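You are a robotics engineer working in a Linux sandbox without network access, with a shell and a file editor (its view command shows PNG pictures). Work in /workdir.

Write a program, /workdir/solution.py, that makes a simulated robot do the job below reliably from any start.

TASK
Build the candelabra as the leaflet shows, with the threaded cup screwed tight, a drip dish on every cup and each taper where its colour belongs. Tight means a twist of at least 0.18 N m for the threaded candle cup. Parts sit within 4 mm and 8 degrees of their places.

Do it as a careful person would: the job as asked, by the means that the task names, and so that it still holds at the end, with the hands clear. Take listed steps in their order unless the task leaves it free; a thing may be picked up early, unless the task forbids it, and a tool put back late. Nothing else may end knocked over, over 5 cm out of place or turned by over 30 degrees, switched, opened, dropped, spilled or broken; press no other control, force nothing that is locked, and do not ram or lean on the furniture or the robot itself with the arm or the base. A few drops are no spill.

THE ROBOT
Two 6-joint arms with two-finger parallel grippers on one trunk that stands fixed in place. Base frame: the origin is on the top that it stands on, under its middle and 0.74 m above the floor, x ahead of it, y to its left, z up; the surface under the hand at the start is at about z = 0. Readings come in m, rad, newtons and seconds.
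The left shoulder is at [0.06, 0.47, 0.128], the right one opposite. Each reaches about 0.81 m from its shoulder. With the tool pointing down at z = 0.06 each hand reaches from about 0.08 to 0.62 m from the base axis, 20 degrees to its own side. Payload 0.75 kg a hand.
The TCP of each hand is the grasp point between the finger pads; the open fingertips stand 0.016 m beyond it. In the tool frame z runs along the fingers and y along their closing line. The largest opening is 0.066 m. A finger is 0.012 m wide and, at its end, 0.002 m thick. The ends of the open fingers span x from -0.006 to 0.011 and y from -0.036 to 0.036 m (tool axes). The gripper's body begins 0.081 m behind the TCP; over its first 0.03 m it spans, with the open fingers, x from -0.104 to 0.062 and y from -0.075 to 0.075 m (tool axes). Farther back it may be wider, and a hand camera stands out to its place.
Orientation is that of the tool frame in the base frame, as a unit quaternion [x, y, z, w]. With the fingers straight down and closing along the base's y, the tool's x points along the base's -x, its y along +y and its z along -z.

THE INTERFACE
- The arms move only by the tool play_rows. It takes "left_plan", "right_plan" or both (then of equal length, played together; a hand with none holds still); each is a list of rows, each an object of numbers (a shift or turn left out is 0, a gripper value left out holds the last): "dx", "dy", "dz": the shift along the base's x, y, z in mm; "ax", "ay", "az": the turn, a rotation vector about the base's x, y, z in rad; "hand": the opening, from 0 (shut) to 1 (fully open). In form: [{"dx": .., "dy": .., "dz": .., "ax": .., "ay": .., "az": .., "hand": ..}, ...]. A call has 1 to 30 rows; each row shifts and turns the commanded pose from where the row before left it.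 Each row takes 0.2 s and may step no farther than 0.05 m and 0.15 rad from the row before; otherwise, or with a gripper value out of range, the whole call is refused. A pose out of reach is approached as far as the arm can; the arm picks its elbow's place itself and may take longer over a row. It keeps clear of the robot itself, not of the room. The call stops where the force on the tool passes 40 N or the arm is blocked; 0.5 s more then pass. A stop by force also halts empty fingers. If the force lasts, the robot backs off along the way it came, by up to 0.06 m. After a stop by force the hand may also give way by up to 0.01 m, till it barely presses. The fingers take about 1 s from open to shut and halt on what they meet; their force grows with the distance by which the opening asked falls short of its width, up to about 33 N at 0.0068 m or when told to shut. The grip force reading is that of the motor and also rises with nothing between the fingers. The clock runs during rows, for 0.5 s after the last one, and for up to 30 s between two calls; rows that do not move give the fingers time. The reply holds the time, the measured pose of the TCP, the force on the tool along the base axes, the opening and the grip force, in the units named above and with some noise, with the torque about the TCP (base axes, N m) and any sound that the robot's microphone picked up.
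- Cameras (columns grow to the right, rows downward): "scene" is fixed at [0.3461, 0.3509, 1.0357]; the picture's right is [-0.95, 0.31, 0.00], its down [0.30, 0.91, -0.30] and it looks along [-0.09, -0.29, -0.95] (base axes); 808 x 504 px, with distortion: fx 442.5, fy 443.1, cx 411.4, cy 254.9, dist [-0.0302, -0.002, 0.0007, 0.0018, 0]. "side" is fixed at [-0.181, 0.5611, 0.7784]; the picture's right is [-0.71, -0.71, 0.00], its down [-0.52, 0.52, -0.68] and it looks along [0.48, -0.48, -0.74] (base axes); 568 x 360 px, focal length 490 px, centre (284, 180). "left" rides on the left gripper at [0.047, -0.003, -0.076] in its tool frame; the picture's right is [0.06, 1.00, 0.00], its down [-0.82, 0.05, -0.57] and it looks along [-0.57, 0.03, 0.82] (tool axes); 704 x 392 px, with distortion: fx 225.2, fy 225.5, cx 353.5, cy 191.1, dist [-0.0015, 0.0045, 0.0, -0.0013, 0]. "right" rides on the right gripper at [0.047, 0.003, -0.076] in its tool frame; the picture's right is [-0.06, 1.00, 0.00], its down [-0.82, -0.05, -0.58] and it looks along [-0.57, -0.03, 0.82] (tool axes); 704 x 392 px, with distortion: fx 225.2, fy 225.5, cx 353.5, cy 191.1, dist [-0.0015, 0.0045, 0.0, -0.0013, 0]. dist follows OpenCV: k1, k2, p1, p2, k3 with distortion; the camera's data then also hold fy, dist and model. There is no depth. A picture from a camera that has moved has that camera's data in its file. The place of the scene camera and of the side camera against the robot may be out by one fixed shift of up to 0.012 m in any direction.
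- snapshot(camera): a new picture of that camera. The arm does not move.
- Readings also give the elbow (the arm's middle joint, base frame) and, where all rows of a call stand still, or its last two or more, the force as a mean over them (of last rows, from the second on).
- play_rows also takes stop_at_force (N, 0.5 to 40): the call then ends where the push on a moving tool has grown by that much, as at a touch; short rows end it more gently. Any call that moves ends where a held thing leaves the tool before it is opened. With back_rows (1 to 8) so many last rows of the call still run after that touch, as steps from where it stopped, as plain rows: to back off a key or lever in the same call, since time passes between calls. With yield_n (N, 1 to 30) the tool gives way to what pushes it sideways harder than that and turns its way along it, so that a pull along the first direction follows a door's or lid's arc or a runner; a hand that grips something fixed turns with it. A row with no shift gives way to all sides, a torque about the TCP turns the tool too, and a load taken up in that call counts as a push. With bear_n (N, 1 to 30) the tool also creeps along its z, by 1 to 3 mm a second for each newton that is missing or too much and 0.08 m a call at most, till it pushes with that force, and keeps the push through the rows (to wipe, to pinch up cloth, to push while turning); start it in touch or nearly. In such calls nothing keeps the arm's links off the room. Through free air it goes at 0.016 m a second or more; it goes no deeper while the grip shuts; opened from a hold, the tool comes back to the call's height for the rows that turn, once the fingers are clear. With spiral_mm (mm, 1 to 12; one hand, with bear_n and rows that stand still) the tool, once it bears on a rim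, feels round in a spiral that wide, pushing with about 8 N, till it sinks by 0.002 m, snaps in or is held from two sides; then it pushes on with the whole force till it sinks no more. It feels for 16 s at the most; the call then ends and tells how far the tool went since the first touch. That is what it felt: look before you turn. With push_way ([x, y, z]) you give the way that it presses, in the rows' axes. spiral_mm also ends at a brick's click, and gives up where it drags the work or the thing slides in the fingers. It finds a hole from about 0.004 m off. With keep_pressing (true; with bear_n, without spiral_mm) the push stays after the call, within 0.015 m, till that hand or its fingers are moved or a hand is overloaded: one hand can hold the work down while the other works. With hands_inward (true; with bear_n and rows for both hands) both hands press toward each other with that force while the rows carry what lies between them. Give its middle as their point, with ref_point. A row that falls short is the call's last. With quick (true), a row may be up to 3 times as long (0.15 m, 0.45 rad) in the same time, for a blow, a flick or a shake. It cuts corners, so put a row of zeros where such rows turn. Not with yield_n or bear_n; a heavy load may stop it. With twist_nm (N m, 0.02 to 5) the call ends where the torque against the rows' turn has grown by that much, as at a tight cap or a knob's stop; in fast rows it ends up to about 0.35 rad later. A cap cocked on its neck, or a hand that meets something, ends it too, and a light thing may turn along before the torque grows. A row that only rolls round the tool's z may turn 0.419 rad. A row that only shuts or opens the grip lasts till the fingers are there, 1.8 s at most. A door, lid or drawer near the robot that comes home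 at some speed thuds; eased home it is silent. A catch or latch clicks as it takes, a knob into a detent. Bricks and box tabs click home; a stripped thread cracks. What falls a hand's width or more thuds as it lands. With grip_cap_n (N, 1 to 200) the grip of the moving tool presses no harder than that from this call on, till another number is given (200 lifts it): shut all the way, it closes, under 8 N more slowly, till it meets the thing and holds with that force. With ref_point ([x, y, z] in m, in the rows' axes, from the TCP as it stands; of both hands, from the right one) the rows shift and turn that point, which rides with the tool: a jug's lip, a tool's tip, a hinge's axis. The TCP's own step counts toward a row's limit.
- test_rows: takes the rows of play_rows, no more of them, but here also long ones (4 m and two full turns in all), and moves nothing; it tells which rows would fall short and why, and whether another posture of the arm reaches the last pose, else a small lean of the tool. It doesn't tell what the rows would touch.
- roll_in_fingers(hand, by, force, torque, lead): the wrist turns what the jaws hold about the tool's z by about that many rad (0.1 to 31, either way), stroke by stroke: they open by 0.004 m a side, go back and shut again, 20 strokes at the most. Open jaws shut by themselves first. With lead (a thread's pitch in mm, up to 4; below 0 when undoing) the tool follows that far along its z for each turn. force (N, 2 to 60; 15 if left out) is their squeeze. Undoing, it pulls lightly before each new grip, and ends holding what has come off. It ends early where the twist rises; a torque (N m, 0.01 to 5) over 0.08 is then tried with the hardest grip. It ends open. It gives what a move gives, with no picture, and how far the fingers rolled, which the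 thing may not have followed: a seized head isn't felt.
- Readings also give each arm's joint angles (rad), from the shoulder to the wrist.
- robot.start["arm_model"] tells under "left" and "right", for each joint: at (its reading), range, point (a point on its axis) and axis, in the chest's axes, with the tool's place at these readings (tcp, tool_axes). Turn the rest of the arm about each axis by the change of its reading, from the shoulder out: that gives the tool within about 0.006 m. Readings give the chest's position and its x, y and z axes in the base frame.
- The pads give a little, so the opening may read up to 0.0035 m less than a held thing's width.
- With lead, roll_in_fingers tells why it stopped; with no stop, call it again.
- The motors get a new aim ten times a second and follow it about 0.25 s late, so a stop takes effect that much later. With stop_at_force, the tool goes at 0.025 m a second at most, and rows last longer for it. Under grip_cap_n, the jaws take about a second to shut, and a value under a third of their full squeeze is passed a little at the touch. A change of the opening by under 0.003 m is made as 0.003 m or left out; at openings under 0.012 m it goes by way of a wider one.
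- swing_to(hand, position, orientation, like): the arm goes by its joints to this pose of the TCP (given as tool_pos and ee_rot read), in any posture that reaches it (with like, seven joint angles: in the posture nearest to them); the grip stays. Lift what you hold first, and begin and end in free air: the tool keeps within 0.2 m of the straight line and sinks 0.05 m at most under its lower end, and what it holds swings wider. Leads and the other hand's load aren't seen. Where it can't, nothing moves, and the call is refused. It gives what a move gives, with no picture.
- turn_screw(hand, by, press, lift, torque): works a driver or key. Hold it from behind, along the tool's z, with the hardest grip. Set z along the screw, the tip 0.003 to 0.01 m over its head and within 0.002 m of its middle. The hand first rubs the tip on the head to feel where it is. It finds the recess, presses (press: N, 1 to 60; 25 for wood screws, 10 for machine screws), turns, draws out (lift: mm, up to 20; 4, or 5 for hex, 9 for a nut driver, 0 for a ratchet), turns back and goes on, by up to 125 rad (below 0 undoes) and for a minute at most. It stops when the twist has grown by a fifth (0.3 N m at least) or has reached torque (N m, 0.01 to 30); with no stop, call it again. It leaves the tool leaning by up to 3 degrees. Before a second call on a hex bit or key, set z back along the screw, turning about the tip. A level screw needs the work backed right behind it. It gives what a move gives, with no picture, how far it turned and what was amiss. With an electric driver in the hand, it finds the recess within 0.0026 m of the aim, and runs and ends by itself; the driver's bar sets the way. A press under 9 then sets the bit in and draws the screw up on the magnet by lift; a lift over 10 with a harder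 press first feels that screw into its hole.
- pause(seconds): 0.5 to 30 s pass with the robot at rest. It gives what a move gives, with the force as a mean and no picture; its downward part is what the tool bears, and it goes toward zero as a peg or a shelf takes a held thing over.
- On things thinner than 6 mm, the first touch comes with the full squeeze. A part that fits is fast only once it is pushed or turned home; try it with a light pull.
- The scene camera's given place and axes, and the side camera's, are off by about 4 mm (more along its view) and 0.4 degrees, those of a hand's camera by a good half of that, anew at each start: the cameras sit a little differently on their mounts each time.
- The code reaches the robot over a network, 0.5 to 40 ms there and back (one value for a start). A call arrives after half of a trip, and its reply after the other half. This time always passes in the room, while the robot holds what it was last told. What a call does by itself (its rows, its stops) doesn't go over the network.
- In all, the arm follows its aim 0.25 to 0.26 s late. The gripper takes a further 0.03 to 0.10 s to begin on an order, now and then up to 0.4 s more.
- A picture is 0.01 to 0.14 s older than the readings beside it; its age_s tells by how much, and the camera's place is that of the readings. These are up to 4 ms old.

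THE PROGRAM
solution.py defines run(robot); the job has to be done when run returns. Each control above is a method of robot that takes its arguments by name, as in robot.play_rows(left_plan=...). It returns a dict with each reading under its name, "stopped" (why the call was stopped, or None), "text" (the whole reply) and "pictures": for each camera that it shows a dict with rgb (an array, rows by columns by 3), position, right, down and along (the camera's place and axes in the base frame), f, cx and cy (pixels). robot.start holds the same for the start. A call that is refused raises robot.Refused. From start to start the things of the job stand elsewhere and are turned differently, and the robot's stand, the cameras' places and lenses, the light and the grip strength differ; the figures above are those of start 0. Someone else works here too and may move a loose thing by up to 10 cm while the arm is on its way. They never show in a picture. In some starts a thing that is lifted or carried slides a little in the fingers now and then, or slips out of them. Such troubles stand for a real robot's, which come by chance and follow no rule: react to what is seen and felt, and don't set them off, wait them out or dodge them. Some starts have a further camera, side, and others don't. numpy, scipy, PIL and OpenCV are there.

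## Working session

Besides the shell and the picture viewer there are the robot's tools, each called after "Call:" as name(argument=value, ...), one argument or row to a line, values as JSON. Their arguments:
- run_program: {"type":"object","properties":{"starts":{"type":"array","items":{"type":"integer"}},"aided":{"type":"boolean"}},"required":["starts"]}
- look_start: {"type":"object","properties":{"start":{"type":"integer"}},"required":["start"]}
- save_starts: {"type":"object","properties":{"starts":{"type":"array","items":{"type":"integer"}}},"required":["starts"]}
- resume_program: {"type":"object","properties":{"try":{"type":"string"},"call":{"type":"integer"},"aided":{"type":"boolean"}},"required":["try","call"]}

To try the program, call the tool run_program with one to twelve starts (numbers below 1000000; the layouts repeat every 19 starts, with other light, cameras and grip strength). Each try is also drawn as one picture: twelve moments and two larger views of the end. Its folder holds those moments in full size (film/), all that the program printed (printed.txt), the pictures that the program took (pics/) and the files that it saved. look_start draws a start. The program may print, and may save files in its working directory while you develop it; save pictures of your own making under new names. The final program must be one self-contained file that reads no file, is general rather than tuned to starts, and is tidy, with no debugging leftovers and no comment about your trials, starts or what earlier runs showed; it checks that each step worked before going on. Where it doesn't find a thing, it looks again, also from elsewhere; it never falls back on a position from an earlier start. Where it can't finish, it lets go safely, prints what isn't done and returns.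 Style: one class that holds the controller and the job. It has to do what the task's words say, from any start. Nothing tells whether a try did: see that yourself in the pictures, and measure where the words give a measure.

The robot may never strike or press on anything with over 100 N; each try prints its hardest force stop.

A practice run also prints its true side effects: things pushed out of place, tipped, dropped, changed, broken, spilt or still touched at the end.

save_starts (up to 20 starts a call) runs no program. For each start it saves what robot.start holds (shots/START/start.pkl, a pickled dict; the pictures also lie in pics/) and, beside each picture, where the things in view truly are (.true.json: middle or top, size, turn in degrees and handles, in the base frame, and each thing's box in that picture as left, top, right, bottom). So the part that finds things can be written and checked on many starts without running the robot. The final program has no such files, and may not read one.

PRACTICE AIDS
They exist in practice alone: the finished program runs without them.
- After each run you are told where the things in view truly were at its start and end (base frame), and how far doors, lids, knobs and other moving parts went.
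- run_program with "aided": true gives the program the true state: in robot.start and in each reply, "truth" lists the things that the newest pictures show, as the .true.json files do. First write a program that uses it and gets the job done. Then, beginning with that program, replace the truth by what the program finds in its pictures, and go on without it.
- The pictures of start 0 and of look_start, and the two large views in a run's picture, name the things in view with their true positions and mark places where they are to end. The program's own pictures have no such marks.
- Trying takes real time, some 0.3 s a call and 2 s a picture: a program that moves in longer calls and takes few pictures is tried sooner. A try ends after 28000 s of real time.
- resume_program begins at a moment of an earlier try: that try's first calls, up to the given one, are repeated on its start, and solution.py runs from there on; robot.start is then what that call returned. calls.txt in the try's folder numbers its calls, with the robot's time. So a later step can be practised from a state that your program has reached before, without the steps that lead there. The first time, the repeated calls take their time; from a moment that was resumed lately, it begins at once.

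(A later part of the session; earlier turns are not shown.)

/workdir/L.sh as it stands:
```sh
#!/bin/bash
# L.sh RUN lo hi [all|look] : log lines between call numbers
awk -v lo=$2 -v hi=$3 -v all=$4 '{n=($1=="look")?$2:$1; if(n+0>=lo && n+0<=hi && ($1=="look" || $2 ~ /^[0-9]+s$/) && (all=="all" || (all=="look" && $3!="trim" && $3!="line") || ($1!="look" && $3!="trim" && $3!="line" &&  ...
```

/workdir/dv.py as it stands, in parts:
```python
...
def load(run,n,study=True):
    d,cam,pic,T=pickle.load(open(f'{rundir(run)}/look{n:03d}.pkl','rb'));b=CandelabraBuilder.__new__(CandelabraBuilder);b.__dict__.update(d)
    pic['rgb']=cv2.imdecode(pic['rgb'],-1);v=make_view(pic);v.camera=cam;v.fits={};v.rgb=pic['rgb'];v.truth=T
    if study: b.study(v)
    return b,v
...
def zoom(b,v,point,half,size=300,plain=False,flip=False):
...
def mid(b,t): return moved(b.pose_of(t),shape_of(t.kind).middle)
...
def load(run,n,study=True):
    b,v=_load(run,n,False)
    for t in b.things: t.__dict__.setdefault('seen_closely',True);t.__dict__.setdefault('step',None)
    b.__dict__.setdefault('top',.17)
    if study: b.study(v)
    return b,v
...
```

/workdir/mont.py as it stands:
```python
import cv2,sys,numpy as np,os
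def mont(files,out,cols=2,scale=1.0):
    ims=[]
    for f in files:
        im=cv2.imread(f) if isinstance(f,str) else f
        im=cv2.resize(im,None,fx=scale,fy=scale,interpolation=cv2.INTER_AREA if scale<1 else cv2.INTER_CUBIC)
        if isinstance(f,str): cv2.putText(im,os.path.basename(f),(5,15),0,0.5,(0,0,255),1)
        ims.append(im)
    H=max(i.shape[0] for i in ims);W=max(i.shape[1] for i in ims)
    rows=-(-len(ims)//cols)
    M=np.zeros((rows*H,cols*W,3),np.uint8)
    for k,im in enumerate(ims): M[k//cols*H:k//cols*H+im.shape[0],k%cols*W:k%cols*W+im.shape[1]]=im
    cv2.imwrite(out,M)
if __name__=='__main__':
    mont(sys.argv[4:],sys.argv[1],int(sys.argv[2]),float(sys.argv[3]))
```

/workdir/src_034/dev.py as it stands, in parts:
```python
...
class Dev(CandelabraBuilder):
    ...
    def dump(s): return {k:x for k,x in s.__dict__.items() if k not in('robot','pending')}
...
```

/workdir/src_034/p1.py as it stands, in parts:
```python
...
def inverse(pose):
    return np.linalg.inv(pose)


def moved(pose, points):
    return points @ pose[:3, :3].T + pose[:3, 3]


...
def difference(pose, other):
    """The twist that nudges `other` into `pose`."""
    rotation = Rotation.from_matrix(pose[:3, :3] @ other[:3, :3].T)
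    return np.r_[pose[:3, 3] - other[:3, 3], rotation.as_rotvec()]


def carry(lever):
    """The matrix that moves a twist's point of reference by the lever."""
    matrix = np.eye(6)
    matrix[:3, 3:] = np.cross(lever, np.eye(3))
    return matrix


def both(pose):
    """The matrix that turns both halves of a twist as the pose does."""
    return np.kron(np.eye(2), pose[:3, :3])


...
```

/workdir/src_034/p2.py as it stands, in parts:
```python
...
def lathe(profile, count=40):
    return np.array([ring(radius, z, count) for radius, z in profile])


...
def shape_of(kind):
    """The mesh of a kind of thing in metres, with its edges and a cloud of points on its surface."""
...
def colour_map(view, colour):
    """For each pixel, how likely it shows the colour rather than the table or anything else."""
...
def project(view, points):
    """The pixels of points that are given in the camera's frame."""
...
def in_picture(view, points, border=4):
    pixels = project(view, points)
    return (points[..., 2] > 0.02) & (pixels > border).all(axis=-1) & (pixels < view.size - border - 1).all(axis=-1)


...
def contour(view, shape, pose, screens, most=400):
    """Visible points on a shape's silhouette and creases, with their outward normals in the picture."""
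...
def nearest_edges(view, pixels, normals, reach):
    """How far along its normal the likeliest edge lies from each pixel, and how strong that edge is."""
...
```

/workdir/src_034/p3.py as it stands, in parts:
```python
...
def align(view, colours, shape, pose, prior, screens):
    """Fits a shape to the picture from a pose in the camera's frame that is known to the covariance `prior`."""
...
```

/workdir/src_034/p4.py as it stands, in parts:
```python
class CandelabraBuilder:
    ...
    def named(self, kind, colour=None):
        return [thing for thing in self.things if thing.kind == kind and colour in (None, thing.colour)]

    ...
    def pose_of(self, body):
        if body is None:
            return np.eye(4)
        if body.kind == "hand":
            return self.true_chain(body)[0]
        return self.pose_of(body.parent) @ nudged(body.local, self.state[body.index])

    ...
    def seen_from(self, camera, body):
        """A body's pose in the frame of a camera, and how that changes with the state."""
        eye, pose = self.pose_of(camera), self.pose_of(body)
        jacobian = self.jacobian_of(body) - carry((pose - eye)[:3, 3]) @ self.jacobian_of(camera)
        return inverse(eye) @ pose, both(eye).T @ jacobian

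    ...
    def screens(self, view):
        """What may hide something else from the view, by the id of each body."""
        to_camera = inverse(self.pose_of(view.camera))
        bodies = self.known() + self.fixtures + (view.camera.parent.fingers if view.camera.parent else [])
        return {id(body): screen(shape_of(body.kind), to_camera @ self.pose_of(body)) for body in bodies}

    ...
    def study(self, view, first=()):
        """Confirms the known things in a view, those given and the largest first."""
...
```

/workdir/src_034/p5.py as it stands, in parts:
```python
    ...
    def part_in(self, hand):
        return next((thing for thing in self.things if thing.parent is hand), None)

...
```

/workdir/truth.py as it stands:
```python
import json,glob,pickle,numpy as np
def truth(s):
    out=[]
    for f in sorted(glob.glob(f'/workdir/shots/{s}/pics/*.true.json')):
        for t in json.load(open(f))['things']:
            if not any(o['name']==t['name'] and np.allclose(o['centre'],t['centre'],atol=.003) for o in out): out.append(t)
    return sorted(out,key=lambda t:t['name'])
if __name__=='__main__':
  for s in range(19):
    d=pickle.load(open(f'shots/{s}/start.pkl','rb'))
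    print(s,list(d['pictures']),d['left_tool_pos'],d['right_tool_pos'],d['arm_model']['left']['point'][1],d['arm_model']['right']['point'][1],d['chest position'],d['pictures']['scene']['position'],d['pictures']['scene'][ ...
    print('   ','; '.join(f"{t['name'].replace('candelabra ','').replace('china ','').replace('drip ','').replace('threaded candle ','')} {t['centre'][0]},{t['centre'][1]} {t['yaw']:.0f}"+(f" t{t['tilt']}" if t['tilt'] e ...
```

```bash
cd /workdir && sed -n 1,290p src/p2.py
```

```text
def ring(radius, z, count=40):
    angles = np.arange(count) * 2 * np.pi / count
    return np.c_[radius * np.cos(angles), radius * np.sin(angles), np.full(count, z)]


def lathe(profile, count=40):
    return np.array([ring(radius, z, count) for radius, z in profile])


def square_ring(half, z):
    points = ring(1, z)
    points[:, :2] *= half / np.abs(points[:, :2]).max(axis=1, keepdims=True)
    return points


def octagon(half, flat, z):
    quarter = [np.array([[half, -flat, z], [half, flat, z]])]
    return np.vstack([moved(turn(0, 0, side * np.pi / 2), quarter[0]) for side in range(4)])


def prism(sections):
    """A closed solid through rectangles (x0, x1, y0, y1, z)."""
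    rings = np.array([[[x1, y0, z], [x1, y1, z], [x0, y1, z], [x0, y0, z]] for x0, x1, y0, y1, z in sections], float)
    return np.array([np.tile(rings[0].mean(axis=0), (4, 1)), *rings, np.tile(rings[-1].mean(axis=0), (4, 1))])


def branch_lofts(reach):
    """An arm of the candelabra: a hub with a square hole, two curved rods and two cups."""
    hub = np.array([square_ring(8.25, 18.1), square_ring(8.25, 2), square_ring(10.25, 0), ring(17.2, 0),
                    ring(17.2, 18.1), square_ring(8.25, 18.1)])
    cup = lathe([(0, 0), (8.5, 0), (8.5, 11), (19.1, 20.5), (13.5, 20.5), (13.5, 46), (10.6, 46),
                 (10.6, 24), (0, 24)], 32)
    along = np.r_[17 + (reach - 17) * np.array([0, 0.12, 0.25, 0.4, 0.55, 0.7]), reach - 8]
    heights = np.array([12, 15.8, 19.6, 17.5, 13.3, 9.9, 7])
    slopes = np.arctan(np.gradient(heights, along))
    rod = np.array([moved(shift(x, 0, z) @ turn(0, np.pi / 2 - slope, 0), ring(3.75, 0, 16))
                    for x, z, slope in zip(along, heights, slopes)])
    return [hub, cup + [reach, 0, 0], cup - [reach, 0, 0], rod, rod * [-1, -1, 1]]


def lofts_of(kind):
    """The surfaces of a kind of thing in mm, each a stack of closed rings."""
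    if kind in BRANCHES:
        return branch_lofts(BRANCHES[kind])
    if kind.endswith("finger") or kind.endswith("fingertip"):
        lofts = [prism([(-11.9, 20.3, 0, 27.9, -44), (-1.8, 8.15, 0, 1.75, 16)]),
                 prism([(-16, 28, 0, 34, -66), (-14, 28, 0, 34, -52), (-11, 17, 0, 34, -40)])]
        if kind.endswith("tip"):
            lofts = [prism([(-8.2, 15.8, 0, 18.3, -22), (-1.8, 8.15, 0, 1.75, 16)])[1:]]
        return lofts if kind.startswith("first") else [(loft * [1, -1, 1])[:, ::-1] for loft in lofts]
    return {
        "foot": [lathe([(0, 0), (56, 0), (66.3, 6.2), (56, 12.5), (56, 17.5), (13.8, 37.4), (12.5, 47), (20, 62.2),
                        (12.3, 74.8), (12.3, 77.8), (19.1, 82.5), (19.1, 87.6), (0, 87.6)], 48)],
        "post": [np.array([octagon(7.95, 6.5, 0), octagon(7.95, 6.5, 63.4), octagon(5.9, 4.4, 67.7),
                           octagon(0, 0, 67.7)]), lathe([(3.7, 67.7), (3.7, 80.7), (2, 82), (0, 82)], 16)],
        "bead": [lathe([(10.6, 24), (10.6, 0), (16.5, 0), (19.7, 6), (20.3, 12), (19.7, 18), (16.5, 24), (10.6, 24)])],
        "collar": [lathe([(10.8, 9.6), (10.8, 0), (21.9, 0), (21.9, 9.6), (10.8, 9.6)])],
        "cup": [lathe([(0, 10), (3.5, 10), (3.5, 1.5), (5.4, 0), (14.9, 0), (14.9, 13.2), (19, 17.1), (19, 20.2),
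                       (13.55, 20.2), (13.55, 46), (10.6, 46), (10.6, 24), (0, 24)])],
        "dish": [lathe([(14.45, 3.6), (14.45, 0), (27.1, 0), (27.1, 11), (25.05, 11), (25.05, 3.6), (14.45, 3.6)])],
        "taper": [lathe([(0, 0), (9.9, 0), (9.9, 72), (8.5, 108), (1.8, 120), (0, 120)], 32)],
        "rack": [prism([(-23.5, 23.5, -130, 130, 0), (-23.5, 23.5, -130, 130, 30)])],
        "leaflet": [prism([(0, 3, -210, 210, 0), (155, 158, -210, 210, 252)])],
        "plinth": [lathe([(0, 0), (95, 0), (95, 20), (55, 20), (55, 40), (0, 40)], 16)],
        "trunk": [np.concatenate([lathe([(0, 0), (50, 0), (50, 35), (35, 80)], 16),
                                  lathe([(35, 600), (0, 600)], 16) - [165, 0, 0]])],
    }[kind]


def surface_points(corners, spacing):
    """Points at about the given spacing on quadrilaterals."""
    points = []
    for a, b, c, d in corners:
        counts = [int(np.linalg.norm(side) / spacing) + 2 for side in (np.maximum(abs(b - a), abs(c - d)), d - a)]
        u, v = np.linspace(0, 1, counts[0])[:, None, None], np.linspace(0, 1, counts[1])[None, :, None]
        points.append(((a + u * (b - a)) * (1 - v) + (d + u * (c - d)) * v).reshape(-1, 3))
    points = np.vstack(points)
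    return points[np.unique(np.round(points / spacing), axis=0, return_index=True)[1]]


@lru_cache(maxsize=None)
def shape_of(kind):
    """The mesh of a kind of thing in metres, with its edges and a cloud of points on its surface."""
    vertices, quads = np.zeros((0, 3)), []
    for loft in lofts_of(kind):
        index = len(vertices) + np.arange(loft.shape[0] * loft.shape[1]).reshape(loft.shape[:2])
        after = np.roll(index, -1, axis=1)
        quads.append(np.stack([index[:-1], after[:-1], after[1:], index[1:]], axis=-1).reshape(-1, 4))
        vertices = np.vstack([vertices, loft.reshape(-1, 3) * MM])
    quads = np.vstack(quads)
    corners = vertices[quads]
    normals = np.cross(corners[:, 2] - corners[:, 0], corners[:, 3] - corners[:, 1])
    normals /= np.linalg.norm(normals, axis=1, keepdims=True)
    same = np.unique(np.round(vertices * 1e6) + 0.0, axis=0, return_inverse=True)[1].ravel()
    ends = np.c_[quads.ravel(), np.roll(quads, -1, axis=1).ravel()]
    key = same[ends].min(axis=1) * len(vertices) + same[ends].max(axis=1)
    order = np.argsort(key, kind="stable")
    order = order[same[ends[order, 0]] != same[ends[order, 1]]]
    shared = np.flatnonzero(np.diff(key[order]) == 0)
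    faces = np.c_[order[shared], order[shared + 1]] // 4
    creased = (normals[faces[:, 0]] * normals[faces[:, 1]]).sum(axis=1) < np.cos(28 * DEGREE)
    low, high = vertices.min(axis=0), vertices.max(axis=0)
    mirrors = (corners[..., 2].min(axis=1) == 0) & (normals[:, 2] > -0.5) & (kind == "dish")  # these faces look like the table
    return Record(vertices=vertices, quads=quads, normals=normals, centres=corners.mean(axis=1), faces=faces,
                  mirrors=mirrors,
                  edges=ends[order[shared]], creased=creased, middle=(low + high) / 2,
                  radius=np.linalg.norm(high - low) / 2,
                  cloud=surface_points(corners, (10 if kind in ("leaflet", "trunk", "plinth") else 4) * MM))


def make_view(picture):
    """A picture with its lens, its gradients and its colours against the table's green."""
    rgb = picture["rgb"].astype(np.float32)
    image, soft = cv2.GaussianBlur(rgb, (0, 0), 0.7), cv2.GaussianBlur(rgb, (0, 0), 1.2)
    across, down = cv2.Sobel(soft, -1, 1, 0) / 8, cv2.Sobel(soft, -1, 0, 1) / 8
    red, green, blue = np.moveaxis(np.log(image + 5), 2, 0)
    tints = np.dstack([red - green, blue - green, green])
    table = (tints[..., 0] < -0.1) & (tints[..., 1] < -0.05) & (tints[..., 1] > -0.45)
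    tints -= np.median(tints[table], axis=0) if table.mean() > 0.01 else np.float32([-0.25, -0.17, 5.0])
    return Record(image=image, tints=tints, size=np.array(rgb.shape[1::-1]), colours={},
                  gradients=np.dstack([(a * b).sum(axis=2) for a, b in ((across, across), (across, down), (down, down))]),
                  focal=np.array([picture["f"], picture.get("fy", picture["f"])]),
                  centre=np.array([picture["cx"], picture["cy"]]) - 0.5, lens=np.array(picture.get("dist", np.zeros(5))))


def camera_pose(picture):
    pose = shift(*picture["position"])
    left, _, right = np.linalg.svd(np.array([picture["right"], picture["down"], picture["along"]], float).T)
    pose[:3, :3] = left @ right
    return pose


def colour_map(view, colour):
    """For each pixel, how likely it shows the colour rather than the table or anything else."""
    def closeness(name):
        nearest = np.inf
        for start, end in np.float32(COLOURS[name]) / COLOUR_SPREAD:
            offset, way = view.tints / COLOUR_SPREAD - start, end - start
            offset -= np.clip(offset @ way / (way @ way), 0, 1)[..., None] * way
            nearest = np.minimum(nearest, np.einsum("ijk,ijk->ij", offset, offset))
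        return np.exp(-nearest / 2)

    if "table" not in view.colours:
        view.colours["table"] = closeness("table")
    if colour not in view.colours:
        own = closeness(colour)
        view.colours[colour] = own / (own + view.colours["table"] + 0.08)
    return view.colours[colour]


def project(view, points):
    """The pixels of points that are given in the camera's frame."""
    depth = np.maximum(points[..., 2], 1e-3)
    x, y = points[..., 0] / depth, points[..., 1] / depth
    k1, k2, p1, p2, k3 = view.lens
    square = np.minimum(x * x + y * y, 4)
    gain = 1 + square * (k1 + square * (k2 + square * k3))
    return np.stack([x * gain + 2 * p1 * x * y + p2 * (square + 2 * x * x),
                     y * gain + 2 * p2 * x * y + p1 * (square + 2 * y * y)], axis=-1) * view.focal + view.centre


def in_picture(view, points, border=4):
    pixels = project(view, points)
    return (points[..., 2] > 0.02) & (pixels > border).all(axis=-1) & (pixels < view.size - border - 1).all(axis=-1)


def sample(image, pixels):
    return cv2.remap(image, np.float32(pixels), None, cv2.INTER_LINEAR, borderMode=cv2.BORDER_CONSTANT)


def screen(shape, pose):
    """The faces of a shape that look at the camera; `pose` is in the camera's frame."""
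    normals = shape.normals @ pose[:3, :3].T
    corners = moved(pose, shape.vertices)[shape.quads]
    offsets = (normals * corners.mean(axis=1)).sum(axis=1)
    front = (offsets < 0) & (corners[..., 2] > 0.005).all(axis=1)
    flat = corners[front, :, :2] / corners[front, :, 2:]
    return Record(flat=flat, low=flat.min(axis=1), high=flat.max(axis=1), normals=normals[front], offsets=offsets[front])


def hidden(screens, points):
    """Which points, given in the camera's frame, lie behind one of the screens."""
    result = np.zeros(len(points), bool)
    flat = points[:, :2] / points[:, 2:]
    for faces in screens:
        if not len(faces.flat):
            continue
        near = np.flatnonzero(((flat > faces.low.min(axis=0)) & (flat < faces.high.max(axis=0))).all(axis=1) & ~result)
        x, y = flat[near, :1], flat[near, 1:]
        point, face = np.nonzero((x >= faces.low[:, 0]) & (x <= faces.high[:, 0])
                                 & (y >= faces.low[:, 1]) & (y <= faces.high[:, 1]))
        point, corners = near[point], faces.flat[face]
        sides, arrows = np.roll(corners, -1, axis=1) - corners, flat[point, None] - corners
        inside = (sides[..., 0] * arrows[..., 1] - sides[..., 1] * arrows[..., 0] <= 1e-12).all(axis=1)
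        share = faces.offsets[face] / np.minimum((points[point] * faces.normals[face]).sum(axis=1), -1e-12)
        result[point[inside & ((1 - share) * np.linalg.norm(points[point], axis=1) > 1.2 * MM)]] = True
    return result


def uncovered(view, screens):
    """Which pixels no screen covers."""
    free = np.ones(view.size[::-1], np.float32)
    for faces in screens:
        for corners in project(view, np.dstack([faces.flat, np.ones(faces.flat.shape[:2])])):
            cv2.fillConvexPoly(free, np.int32(np.clip(corners, -4000, 4000) * 8), 0, shift=3)
    return free


def over_table(view, eye):
    """Which pixels have the table behind them."""
    flat = (np.dstack(np.meshgrid(*map(np.arange, view.size))) - view.centre) / view.focal
    rays = flat @ eye[:3, :2].T + eye[:3, 2]
    spots = eye[:2, 3] + rays[..., :2] * eye[2, 3] / np.maximum(-rays[..., 2:], 1e-6)
    low, high = np.transpose(TABLE)
    return ((spots > low) & (spots < high)).all(axis=2)


def contour(view, shape, pose, screens, most=400):
    """Visible points on a shape's silhouette and creases, with their outward normals in the picture."""
    front = ((((inverse(pose)[:3, 3] - shape.centres) * shape.normals).sum(axis=1) > 0) & ~shape.mirrors)[shape.faces]
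    rim = front[:, 0] != front[:, 1]
    vertices = moved(pose, shape.vertices)
    chosen = np.flatnonzero((rim | front[:, 0] & shape.creased) & (vertices[shape.edges, 2] > 0.02).all(axis=1))
    ends = project(view, vertices)[shape.edges[chosen]]
    inside = (ends.max(axis=1) > 0).all(axis=1) & (ends.min(axis=1) < view.size).all(axis=1)
    chosen, ends = chosen[inside], ends[inside]
    lengths = np.minimum(np.linalg.norm(ends[:, 1] - ends[:, 0], axis=1), 400) + 1e-9
    step = max(2.0, lengths.sum() / most / 2)
    marks = np.arange(step / 2, lengths.sum(), step)
    which = np.searchsorted(np.cumsum(lengths), marks)
    share = ((np.cumsum(lengths)[which] - marks) / lengths[which])[:, None]
    chosen = chosen[which]
    start, end = vertices[shape.edges[chosen, 0]], vertices[shape.edges[chosen, 1]]
    points = start * share + end * (1 - share)
    keep = in_picture(view, points)
    keep[keep] = ~hidden([screen(shape, pose), *screens], points[keep])
    chosen, points, tangents = chosen[keep], points[keep], (end - start)[keep]
    pixels = project(view, points)
    normals = (project(view, points + 1e-3 * tangents) - pixels)[:, ::-1] * [1, -1]
    normals /= np.linalg.norm(normals, axis=1, keepdims=True) + 1e-12
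    outward = shape.normals[shape.faces[chosen]].sum(axis=1) @ pose[:3, :3].T
    normals[((project(view, points + 1e-5 * outward) - pixels) * normals).sum(axis=1) < 0] *= -1
    beside = points + np.c_[2 * normals / view.focal * points[:, 2:], np.zeros(len(points))]
    grain = np.maximum(FINEST_STEP * view.focal[0] / points[:, 2], 1)
    return Record(points=moved(inverse(pose), points), normals=normals, grain=grain, rim=rim[chosen],
                  outline=rim[chosen] & (shape.mirrors.any() | ~hidden([screen(shape, pose)], 3 * beside)))


def likeness(view, colours, line, pixels):
    """Scores placings (rows of pixels) of a contour by the colour step and the edge along it."""
    inner, outer = (sample(colours, pixels + side * line.grain[:, None] * line.normals) for side in (-1.3, 1.7))
    x, y = line.normals.T
    strength = np.einsum("ijk,jk->ij", sample(view.gradients, pixels), np.float32(np.c_[x * x, 2 * x * y, y * y]))
    edge = np.sqrt(np.clip(strength, 0, 100)) / 10
    step = (inner - outer) @ line.outline / max(line.outline.sum(), 0.2 * len(x))
    return (step + edge[:, line.rim].sum(axis=1) / max(line.rim.sum(), 1)) / 2


def nearest_edges(view, pixels, normals, reach):
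    """How far along its normal the likeliest edge lies from each pixel, and how strong that edge is."""
    steps = np.arange(-reach - 1, reach + 1.01, 0.5)
    lines = pixels[:, None] + steps[:, None] * normals[:, None]
    profile = sum(sample(view.image, lines + side * normals[:, None, ::-1] * [1, -1]) for side in (-1, 0, 1)) / 3
    slope = np.linalg.norm(profile[:, 2:] - profile[:, :-2], axis=2)
    before, peak, after, steps = slope[:, :-2], slope[:, 1:-1], slope[:, 2:], steps[2:-2]
    merit = ((peak >= before) & (peak > after)) * np.minimum(peak, 40) * np.exp(-0.5 * (steps / (0.6 * reach)) ** 2)
    best = np.arange(len(merit)), merit.argmax(axis=1)
    fraction = (before - after)[best] / np.minimum((before - 2 * peak + after)[best], -1e-6)
    return steps[best[1]] + 0.25 * np.clip(fraction, -1, 1), np.where(merit[best] > 0, peak[best], 0)


def pixel_jacobian(view, pose, points):
    """How the pixels of a shape's points move with a twist of its pose."""
    seen = moved(pose, points)
    by_shift = np.stack([project(view, seen + 1e-6 * axis) - project(view, seen) for axis in np.eye(3)], axis=2) * 1e6
    return np.dstack([by_shift, np.cross((seen - pose[:3, 3])[:, None], by_shift)])


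def edge_evidence(view, pose, line, reach):
    """The normal equations that pull a contour onto the picture's edges, and the share that lies on them."""
    points, grain = moved(pose, line.points), line.grain[:, None]
    gaps, strengths = nearest_edges(view, project(view, points), grain * line.normals, reach)
    weights = np.clip((strengths - 3) / 12, 0, 1) / (1 + (gaps / (0.3 * reach)) ** 2) ** 2
    rows = np.einsum("ij,ijk->ik", line.normals / grain, pixel_jacobian(view, pose, line.points))
    slack = 0.8 + 0.15 * MM * view.focal[0] / points[:, 2] / line.grain
    agreement = ((np.abs(gaps) < slack) & (strengths > 4))[line.rim].sum() / max(line.rim.sum(), 1)
    return rows.T @ (rows * weights[:, None]), rows.T @ (gaps * weights), agreement, weights.mean()
```

```bash
cd /workdir && cat > a91.py <<'E'
from dv import *
# collect taper looks: store light records for a profile fit
R=[]
for d in sorted(glob.glob('runs/034*')):
    L=[l.split() for l in open(d+'/log.txt')];cur=None
    for w in L:
        if len(w)<3: continue
        if w[2]=='leg': cur=dict(tilt=float(w[-1]),n=0,g=0,low=0) if w[3]=='taper' else None
        elif cur and w[2]=='grip': cur['g']=1
        elif cur and w[2]=='lowered': cur['low']=1
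        elif cur and w[2]=='left': cur=None
        elif cur and w[0]=='look' and w[2]!='scene:' and cur['tilt']>24:
            n=int(w[1])
            if cur['g'] and not cur['low']:
                cur['n']+=1
                if cur['n']>1: continue
                b,v=load(d,n,False);p=b.part_in(v.camera.parent);tag='held'
            elif cur['low']:
                b,v=load(d,n,False)
                if b.part_in(v.camera.parent): continue
                b.study(v);tag='seated';p=None
            else:
                b,v=load(d,n);tag='rack';p=None
            H=b.pose_of(v.camera.parent)[:3,3]
            p=p or min([t for t in b.named('taper') if t.local is not None],key=lambda t:np.linalg.norm(mid(b,t)-H))
            P=b.seen_from(v.camera,p)[0];S=[f for k,f in b.screens(v).items() if k!=id(p)]
            l=contour(v,shape_of('taper'),P,S);X=moved(P,l.points)
            gaps,st=nearest_edges(v,project(v,X),l.grain[:,None]*l.normals,5)
            ok=l.rim&(st>6)
            R.append((tag,cur['tilt'],p.colour,l.points[ok],(gaps*l.grain*X[:,2]/v.focal[0])[ok],np.linalg.norm(X[ok],axis=1)))
pickle.dump(R,open('v/tp.pkl','wb'))
E
python a91.py; cat > a92.py <<'E'
from dv import *
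R=pickle.load(open('v/tp.pkl','rb'))
bins=[-1,.5,10,25,40,55,65,72,80,88,96,102,106,109,112,115,118,119.9,121]
print('z',bins)
for tag in('rack','held','seated'):
  for lo,hi in((24,33),(33,60)):
    s=[r for r in R if r[0]==tag and lo<r[1]<=hi]
    z=np.concatenate([r[3][:,2] for r in s])*1e3;g=np.concatenate([r[4] for r in s])*1e3
    print(tag,lo,len(s),' '.join('%5.2f'%np.median(g[(z>a)&(z<=c)]) if ((z>a)&(z<=c)).sum()>8 else '    -' for a,c in zip(bins,bins[1:])))
E
python a92.py
```

```text
z [-1, 0.5, 10, 25, 40, 55, 65, 72, 80, 88, 96, 102, 106, 109, 112, 115, 118, 119.9, 121]
rack 24 20 -0.10  0.21  0.11  0.04  0.10  0.07  0.04 -0.01 -0.00 -0.03 -0.07 -0.06 -0.08 -0.12 -0.06  0.01  0.06 -0.18
rack 33 30 -0.18  0.09  0.11  0.05  0.05  0.06  0.06 -0.01 -0.04 -0.11 -0.11 -0.09 -0.09 -0.03  0.00  0.04  0.08 -0.08
held 24 10 -0.93  0.06  0.09  0.03  0.02 -0.08     -     -  0.17 -0.38 -0.10  0.05 -0.17 -0.06  0.20  0.05  0.11  0.06
held 33 15 -0.80  0.04  0.09  0.10     -     - -0.03 -0.06 -0.21 -0.09 -0.06 -0.08 -0.11  0.09  0.07  0.11  0.15  0.21
seated 24 10     -     -  0.18  0.16  0.15  0.12  0.15  0.07  0.05  0.03 -0.04 -0.05 -0.03  0.14  0.17  0.19  0.24 -0.36
seated 33 15     -     -  0.19  0.05  0.08  0.10  0.09  0.04  0.02 -0.10 -0.11 -0.15 -0.14 -0.06  0.13 -0.03  0.07 -0.02
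```

```bash
cd /workdir && cat > a93.py <<'E'
from dv import *
ims=[]
for a in sys.argv[1:]:
    run,n=a.split(':');b,v=load(run,int(n),False);H=b.pose_of(v.camera.parent)[:3,3]
    p=b.part_in(v.camera.parent) or min([t for t in b.named('taper') if t.local is not None],key=lambda t:np.linalg.norm(mid(b,t)-H))
    ims.append(np.vstack([zoom(b,v,moved(b.pose_of(p),[0,0,.004]),.02,330,pl) for pl in(True,False)]))
cv2.imwrite('v/z.png',np.hstack(ims))
E
./L.sh 034_start15 507 537 look | grep -v down | head -30; python a93.py 034_start15:537 034_start15:541 034_start15:526 034_start14:498
```

```text
 look 507 scene: foo!55 tap!100 tap!100 tap!100
507 886s leg taper right 2 0.65 15.02
 look 510 right: lea+67 foo+90 tap+98 tap+84 rac+86
 look 512 right: lea+55 foo!52 tap+98 tap+83 rac+82
514 900s grip taper 17.50
 look 516 right: lea!30 foo+89 tap+98 tap+95 tap+92 rac+87
 look 519 right: foo+97 lon+69 tap+97 tap!100 tap+84 rac+98 dis!52
526 916s CHK
 look 526 right: foo+100 tap+96 tap+80 rac+100 dis!26
 look 527 scene: foo!88 tap!0 tap!88 tap!85
527 916s leg taper right 1 6.16 39.90
 look 531 right: lea!30 tap+100 tap+100 tap+81 tap+98 rac+100
 look 533 right: lea+56 tap+99 tap+98 tap+88 tap+84 rac+68
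535 936s grip taper 17.80
 look 537 right: lea!29 tap+100 tap+98 tap+93 tap+76 rac+99Traceback (most recent call last):
  File "/workdir/a93.py", line 4, in <module>
    run,n=a.split(':');b,v=load(run,int(n),False);H=b.pose_of(v.camera.parent)[:3,3]
                           ~~~~^^^^^^^^^^^^^^^^^^
  File "/workdir/dv.py", line 46, in load
    b,v=_load2(run,n,False)
        ~~~~~~^^^^^^^^^^^^^
  File "/workdir/dv.py", line 39, in load
    b,v=_load(run,n,False)
        ~~~~~^^^^^^^^^^^^^
  File "/workdir/dv.py", line 21, in load
    d,cam,pic,T=pickle.load(open(f'{rundir(run)}/look{n:03d}.pkl','rb'));b=CandelabraBuilder.__new__(CandelabraBuilder);b.__dict__.update(d)
                            ~~~~^^^^^^^^^^^^^^^^^^^^^^^^^^^^^^^^^^^^^^^
FileNotFoundError: [Errno 2] No such file or directory: '/workdir/runs/034_start14/look498.pkl'
```

View /workdir/v/z.png

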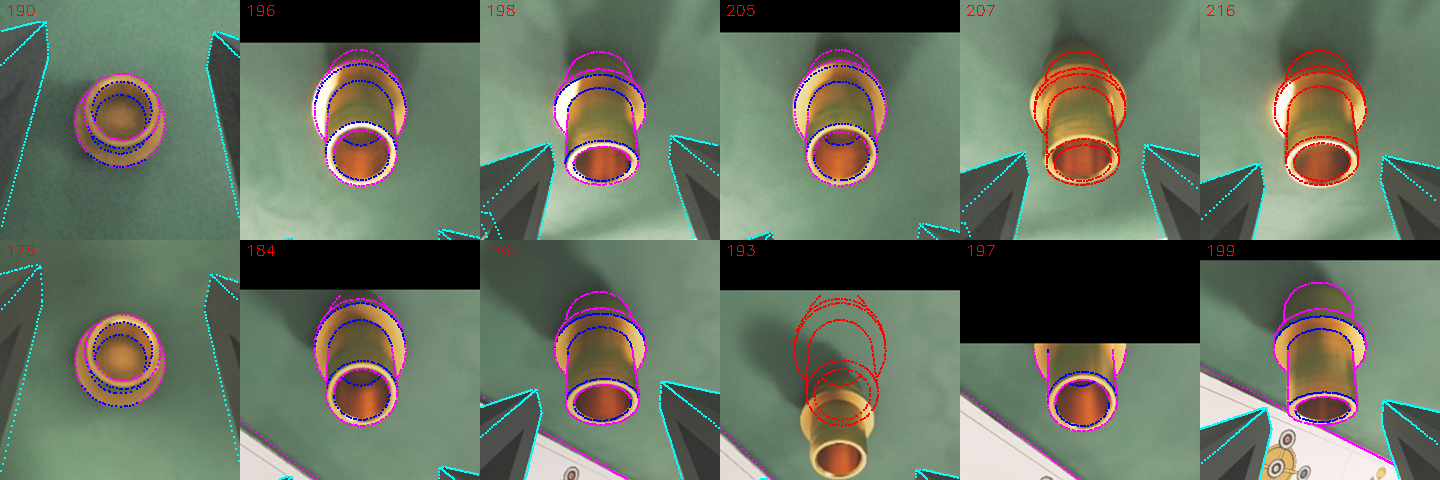

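```bash
cd /workdir && python a93.py 034_start15:537 034_start15:541 034_start15:526 034_start15:516
```

```text
(no output)
```

View /workdir/v/z.png

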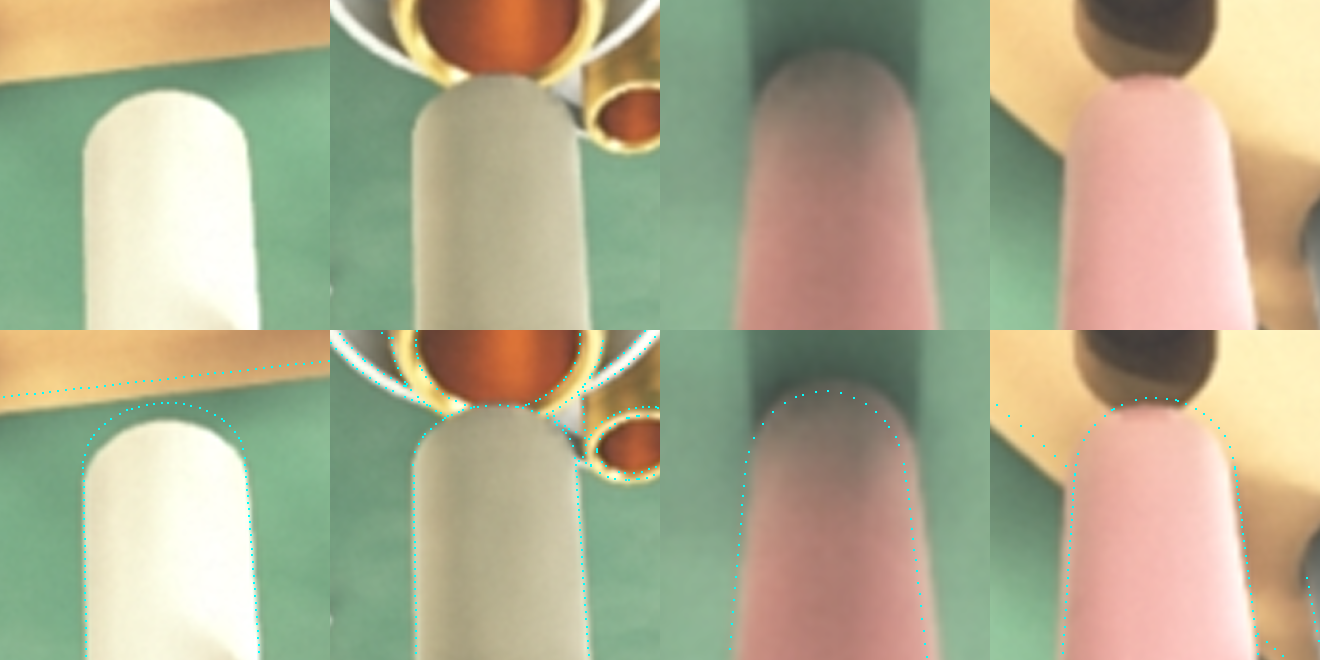

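```bash
cd /workdir && cat > a94.py <<'E'
from dv import *
import dv
# gather held-taper looks: view (light), initial in-hand pose in the camera's frame, screens
R=[]
for d in sorted(glob.glob('runs/034*'))+sorted(glob.glob('runs/033*')):
    L=[l.split() for l in open(d+'/log.txt')];cur=None
    for w in L:
        if len(w)<3: continue
        if w[2]=='leg': cur=dict(tilt=float(w[-1]),n=0,g=0,low=0) if w[3]=='taper' and w[-3]=='1' else None
        elif cur and w[2]=='grip': cur['g']=1
        elif cur and w[2] in('lowered','TROUBLE'): cur=None
        elif cur and w[0]=='look' and w[2]!='scene:' and cur['tilt']>24 and cur['g']:
            cur['n']+=1
            if cur['n'] in(1,3): R.append((d,int(w[1]),cur['tilt'],cur['n']))
pickle.dump(R,open('v/held.pkl','wb'));print(len(R))
E
python a94.py; cat > a95.py <<'E'
from dv import *
import dv
R=pickle.load(open('v/held.pkl','rb'))
base=lofts_of
V={'old':[(0,0),(9.9,0),(9.9,72),(8.5,108),(1.8,120),(0,120)],
 'r10':[(0,0),(10,0),(10,72),(8.5,108),(1.8,120),(0,120)],
 'z1':[(0,1),(9.9,1),(9.9,72),(8.5,108),(1.8,120),(0,120)],
 'r108':[(0,0),(9.9,0),(9.9,72),(8.3,108),(1.8,120),(0,120)],
 'z72':[(0,0),(9.9,0),(9.9,68),(8.5,108),(1.8,120),(0,120)],
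 'tip':[(0,0),(9.9,0),(9.9,72),(8.5,108),(2.1,120),(0,120)],
 'len':[(0,0),(9.9,0),(9.9,72),(8.5,109),(1.8,121),(0,121)]}
if len(sys.argv)>1: V=eval(sys.argv[1])
SH={}
for k,pr in V.items():
    dv.lofts_of=lambda kind:[lathe(pr,32)];SH[k]=shape_of.__wrapped__('taper')
dv.lofts_of=base
out={k:[] for k in V};meta=[]
for d,n,tilt,i in R:
    b,v=load(d,n,False);h=v.camera.parent;p=b.part_in(h)
    if p is None: continue
    b.state[p.index]=0;P=b.seen_from(v.camera,p)[0];S=[f for k,f in b.screens(v).items() if k!=id(p)]
    H=inverse(b.pose_of(v.camera))@b.pose_of(h);root=both(H)@carry(p.local[:3,3])@np.diag([.004,.0004,.004,.01,.12,.01]);C=root@root.T
    meta.append((tilt,round(-p.local[2,3]*1000),['cream','pink','blue'].index(p.colour),in_picture(v,moved(P,np.array([[0,0,.119]])))[0]))
    for k in V:
        f=align(v,colour_map(v,p.colour),SH[k],P,C,S);e=both(H).T@difference(f.pose,P);T=both(P).T@difference(f.pose,P)
        out[k].append((e[0]*1e3,e[2]*1e3,np.degrees(e[4]),f.support))
meta=np.array(meta,float);pickle.dump((meta,out),open('v/a95.pkl','wb'))
for name,sel in(('27 notip',(meta[:,0]<33)&(meta[:,3]==0)),('27 tip',(meta[:,0]<33)&(meta[:,3]==1)),('40 notip',(meta[:,0]>33)&(meta[:,3]==0)),('40 tip',(meta[:,0]>33)&(meta[:,3]==1))):
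    print(name,sel.sum())
    for k in V:
        o=np.array(out[k])[sel]
        if len(o): print('   %5s'%k,'median',np.median(o,0),'mad',1.48*np.median(abs(o-np.median(o,0)),0))
E
timeout 560 python a95.py
```

```text
126
27 notip 8
     old median [-1.14  0.7   0.15  0.63] mad [0.43 0.31 0.21 0.02]
     r10 median [-1.24  0.62  0.43  0.67] mad [0.37 0.23 0.27 0.04]
      z1 median [-0.49  0.31  0.69  0.67] mad [0.34 0.24 0.4  0.04]
    r108 median [-1.25  0.94 -0.6   0.65] mad [0.44 0.41 0.39 0.02]
     z72 median [-1.22  1.02 -0.31  0.6 ] mad [0.48 0.33 0.15 0.04]
     tip median [-1.15  0.82  0.05  0.64] mad [0.43 0.45 0.18 0.03]
     len median [-1.34  2.09 -0.51  0.6 ] mad [0.47 0.31 0.34 0.04]
27 tip 42
     old median [-1.43  0.49 -0.19  0.63] mad [0.64 0.67 0.43 0.05]
     r10 median [-1.54  0.49 -0.12  0.67] mad [0.63 0.67 0.51 0.09]
      z1 median [-0.95  0.21  0.1   0.65] mad [0.67 0.67 0.5  0.08]
    r108 median [-1.58  0.66 -1.09  0.66] mad [0.75 0.58 0.37 0.06]
     z72 median [-1.49  0.61 -0.48  0.62] mad [0.67 0.66 0.6  0.06]
     tip median [-1.49  0.72 -0.19  0.62] mad [0.68 0.65 0.41 0.04]
     len median [-1.66  1.71 -0.64  0.61] mad [0.75 0.68 0.47 0.05]
40 notip 28
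     old median [-0.76 -1.5   1.85  0.57] mad [0.71 1.04 0.91 0.05]
     r10 median [-0.99 -1.4   1.74  0.63] mad [0.71 0.79 0.71 0.07]
      z1 median [-0.15 -1.81  2.05  0.61] mad [0.73 0.89 0.65 0.09]
    r108 median [-1.   -0.59  0.78  0.57] mad [0.57 1.19 1.24 0.06]
     z72 median [-0.99 -0.59  1.14  0.54] mad [0.55 1.08 0.95 0.06]
     tip median [-0.78 -1.    1.75  0.56] mad [0.8  1.15 1.05 0.06]
     len median [-0.9   0.25  1.1   0.53] mad [0.64 1.37 1.4  0.07]
40 tip 48
     old median [-1.13 -1.86  1.92  0.56] mad [0.67 1.36 1.77 0.08]
     r10 median [-1.3  -1.43  1.93  0.59] mad [0.63 1.22 1.34 0.08]
      z1 median [-0.47 -1.79  2.23  0.59] mad [0.62 1.38 1.16 0.07]
    r108 median [-1.29 -1.07  1.07  0.56] mad [0.78 1.42 1.62 0.06]
     z72 median [-1.25 -1.25  1.25  0.54] mad [0.65 1.38 1.8  0.08]
     tip median [-1.15 -1.45  1.84  0.55] mad [0.71 1.59 1.88 0.05]
     len median [-1.23 -0.21  1.25  0.54] mad [0.7  2.62 2.44 0.08]
```

```bash
cd /workdir && cat > a96.py <<'E'
from dv import *
import dv
R=pickle.load(open('v/held.pkl','rb'))[::1]
base=lofts_of
dv.lofts_of=lambda kind:[lathe([(0,0),(10,0),(10,72),(8.5,108),(1.8,120),(0,120)],32)];SH=shape_of.__wrapped__('taper');dv.lofts_of=base
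G=(1,1.5,2.2,3);out={k:[] for k in G};meta=[]
for d,n,tilt,i in R:
    b,v=load(d,n,False);h=v.camera.parent;p=b.part_in(h)
    if p is None: continue
    b.state[p.index]=0;P=b.seen_from(v.camera,p)[0];S=[f for k,f in b.screens(v).items() if k!=id(p)]
    H=inverse(b.pose_of(v.camera))@b.pose_of(h);root=both(H)@carry(p.local[:3,3])@np.diag([.004,.0004,.004,.01,.12,.01]);C=root@root.T
    meta.append((tilt,))
    for k in G:
        v.image=cv2.GaussianBlur((v.rgb.astype(np.float32)/170)**k*170/k**.7,(0,0),.7)
        f=align(v,colour_map(v,p.colour),SH,P,C,S);e=both(H).T@difference(f.pose,P)
        out[k].append((e[0]*1e3,e[2]*1e3,np.degrees(e[4]),f.support))
meta=np.array(meta,float)
for name,sel in(('27',meta[:,0]<33),('40',meta[:,0]>33)):
    print(name,sel.sum())
    for k in G:
        o=np.array(out[k])[sel];print('   %5s'%k,'median',np.median(o,0),'mad',1.48*np.median(abs(o-np.median(o,0)),0))
E
timeout 560 python a96.py
```

```text
27 50
       1 median [-1.52  0.53 -0.07  0.67] mad [0.64 0.59 0.57 0.08]
     1.5 median [-1.55  0.56 -0.24  0.69] mad [0.65 0.57 0.51 0.08]
     2.2 median [-1.57  0.59 -0.45  0.71] mad [0.65 0.56 0.52 0.09]
       3 median [-1.59  0.64 -0.66  0.73] mad [0.65 0.53 0.54 0.1 ]
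40 76
       1 median [-1.12 -1.42  1.84  0.61] mad [0.69 1.19 1.02 0.08]
     1.5 median [-1.21 -1.19  1.58  0.62] mad [0.72 0.96 0.85 0.08]
     2.2 median [-1.3  -0.88  1.23  0.63] mad [0.78 1.1  0.86 0.09]
       3 median [-1.33 -0.62  0.82  0.63] mad [0.76 1.12 1.01 0.08]
```

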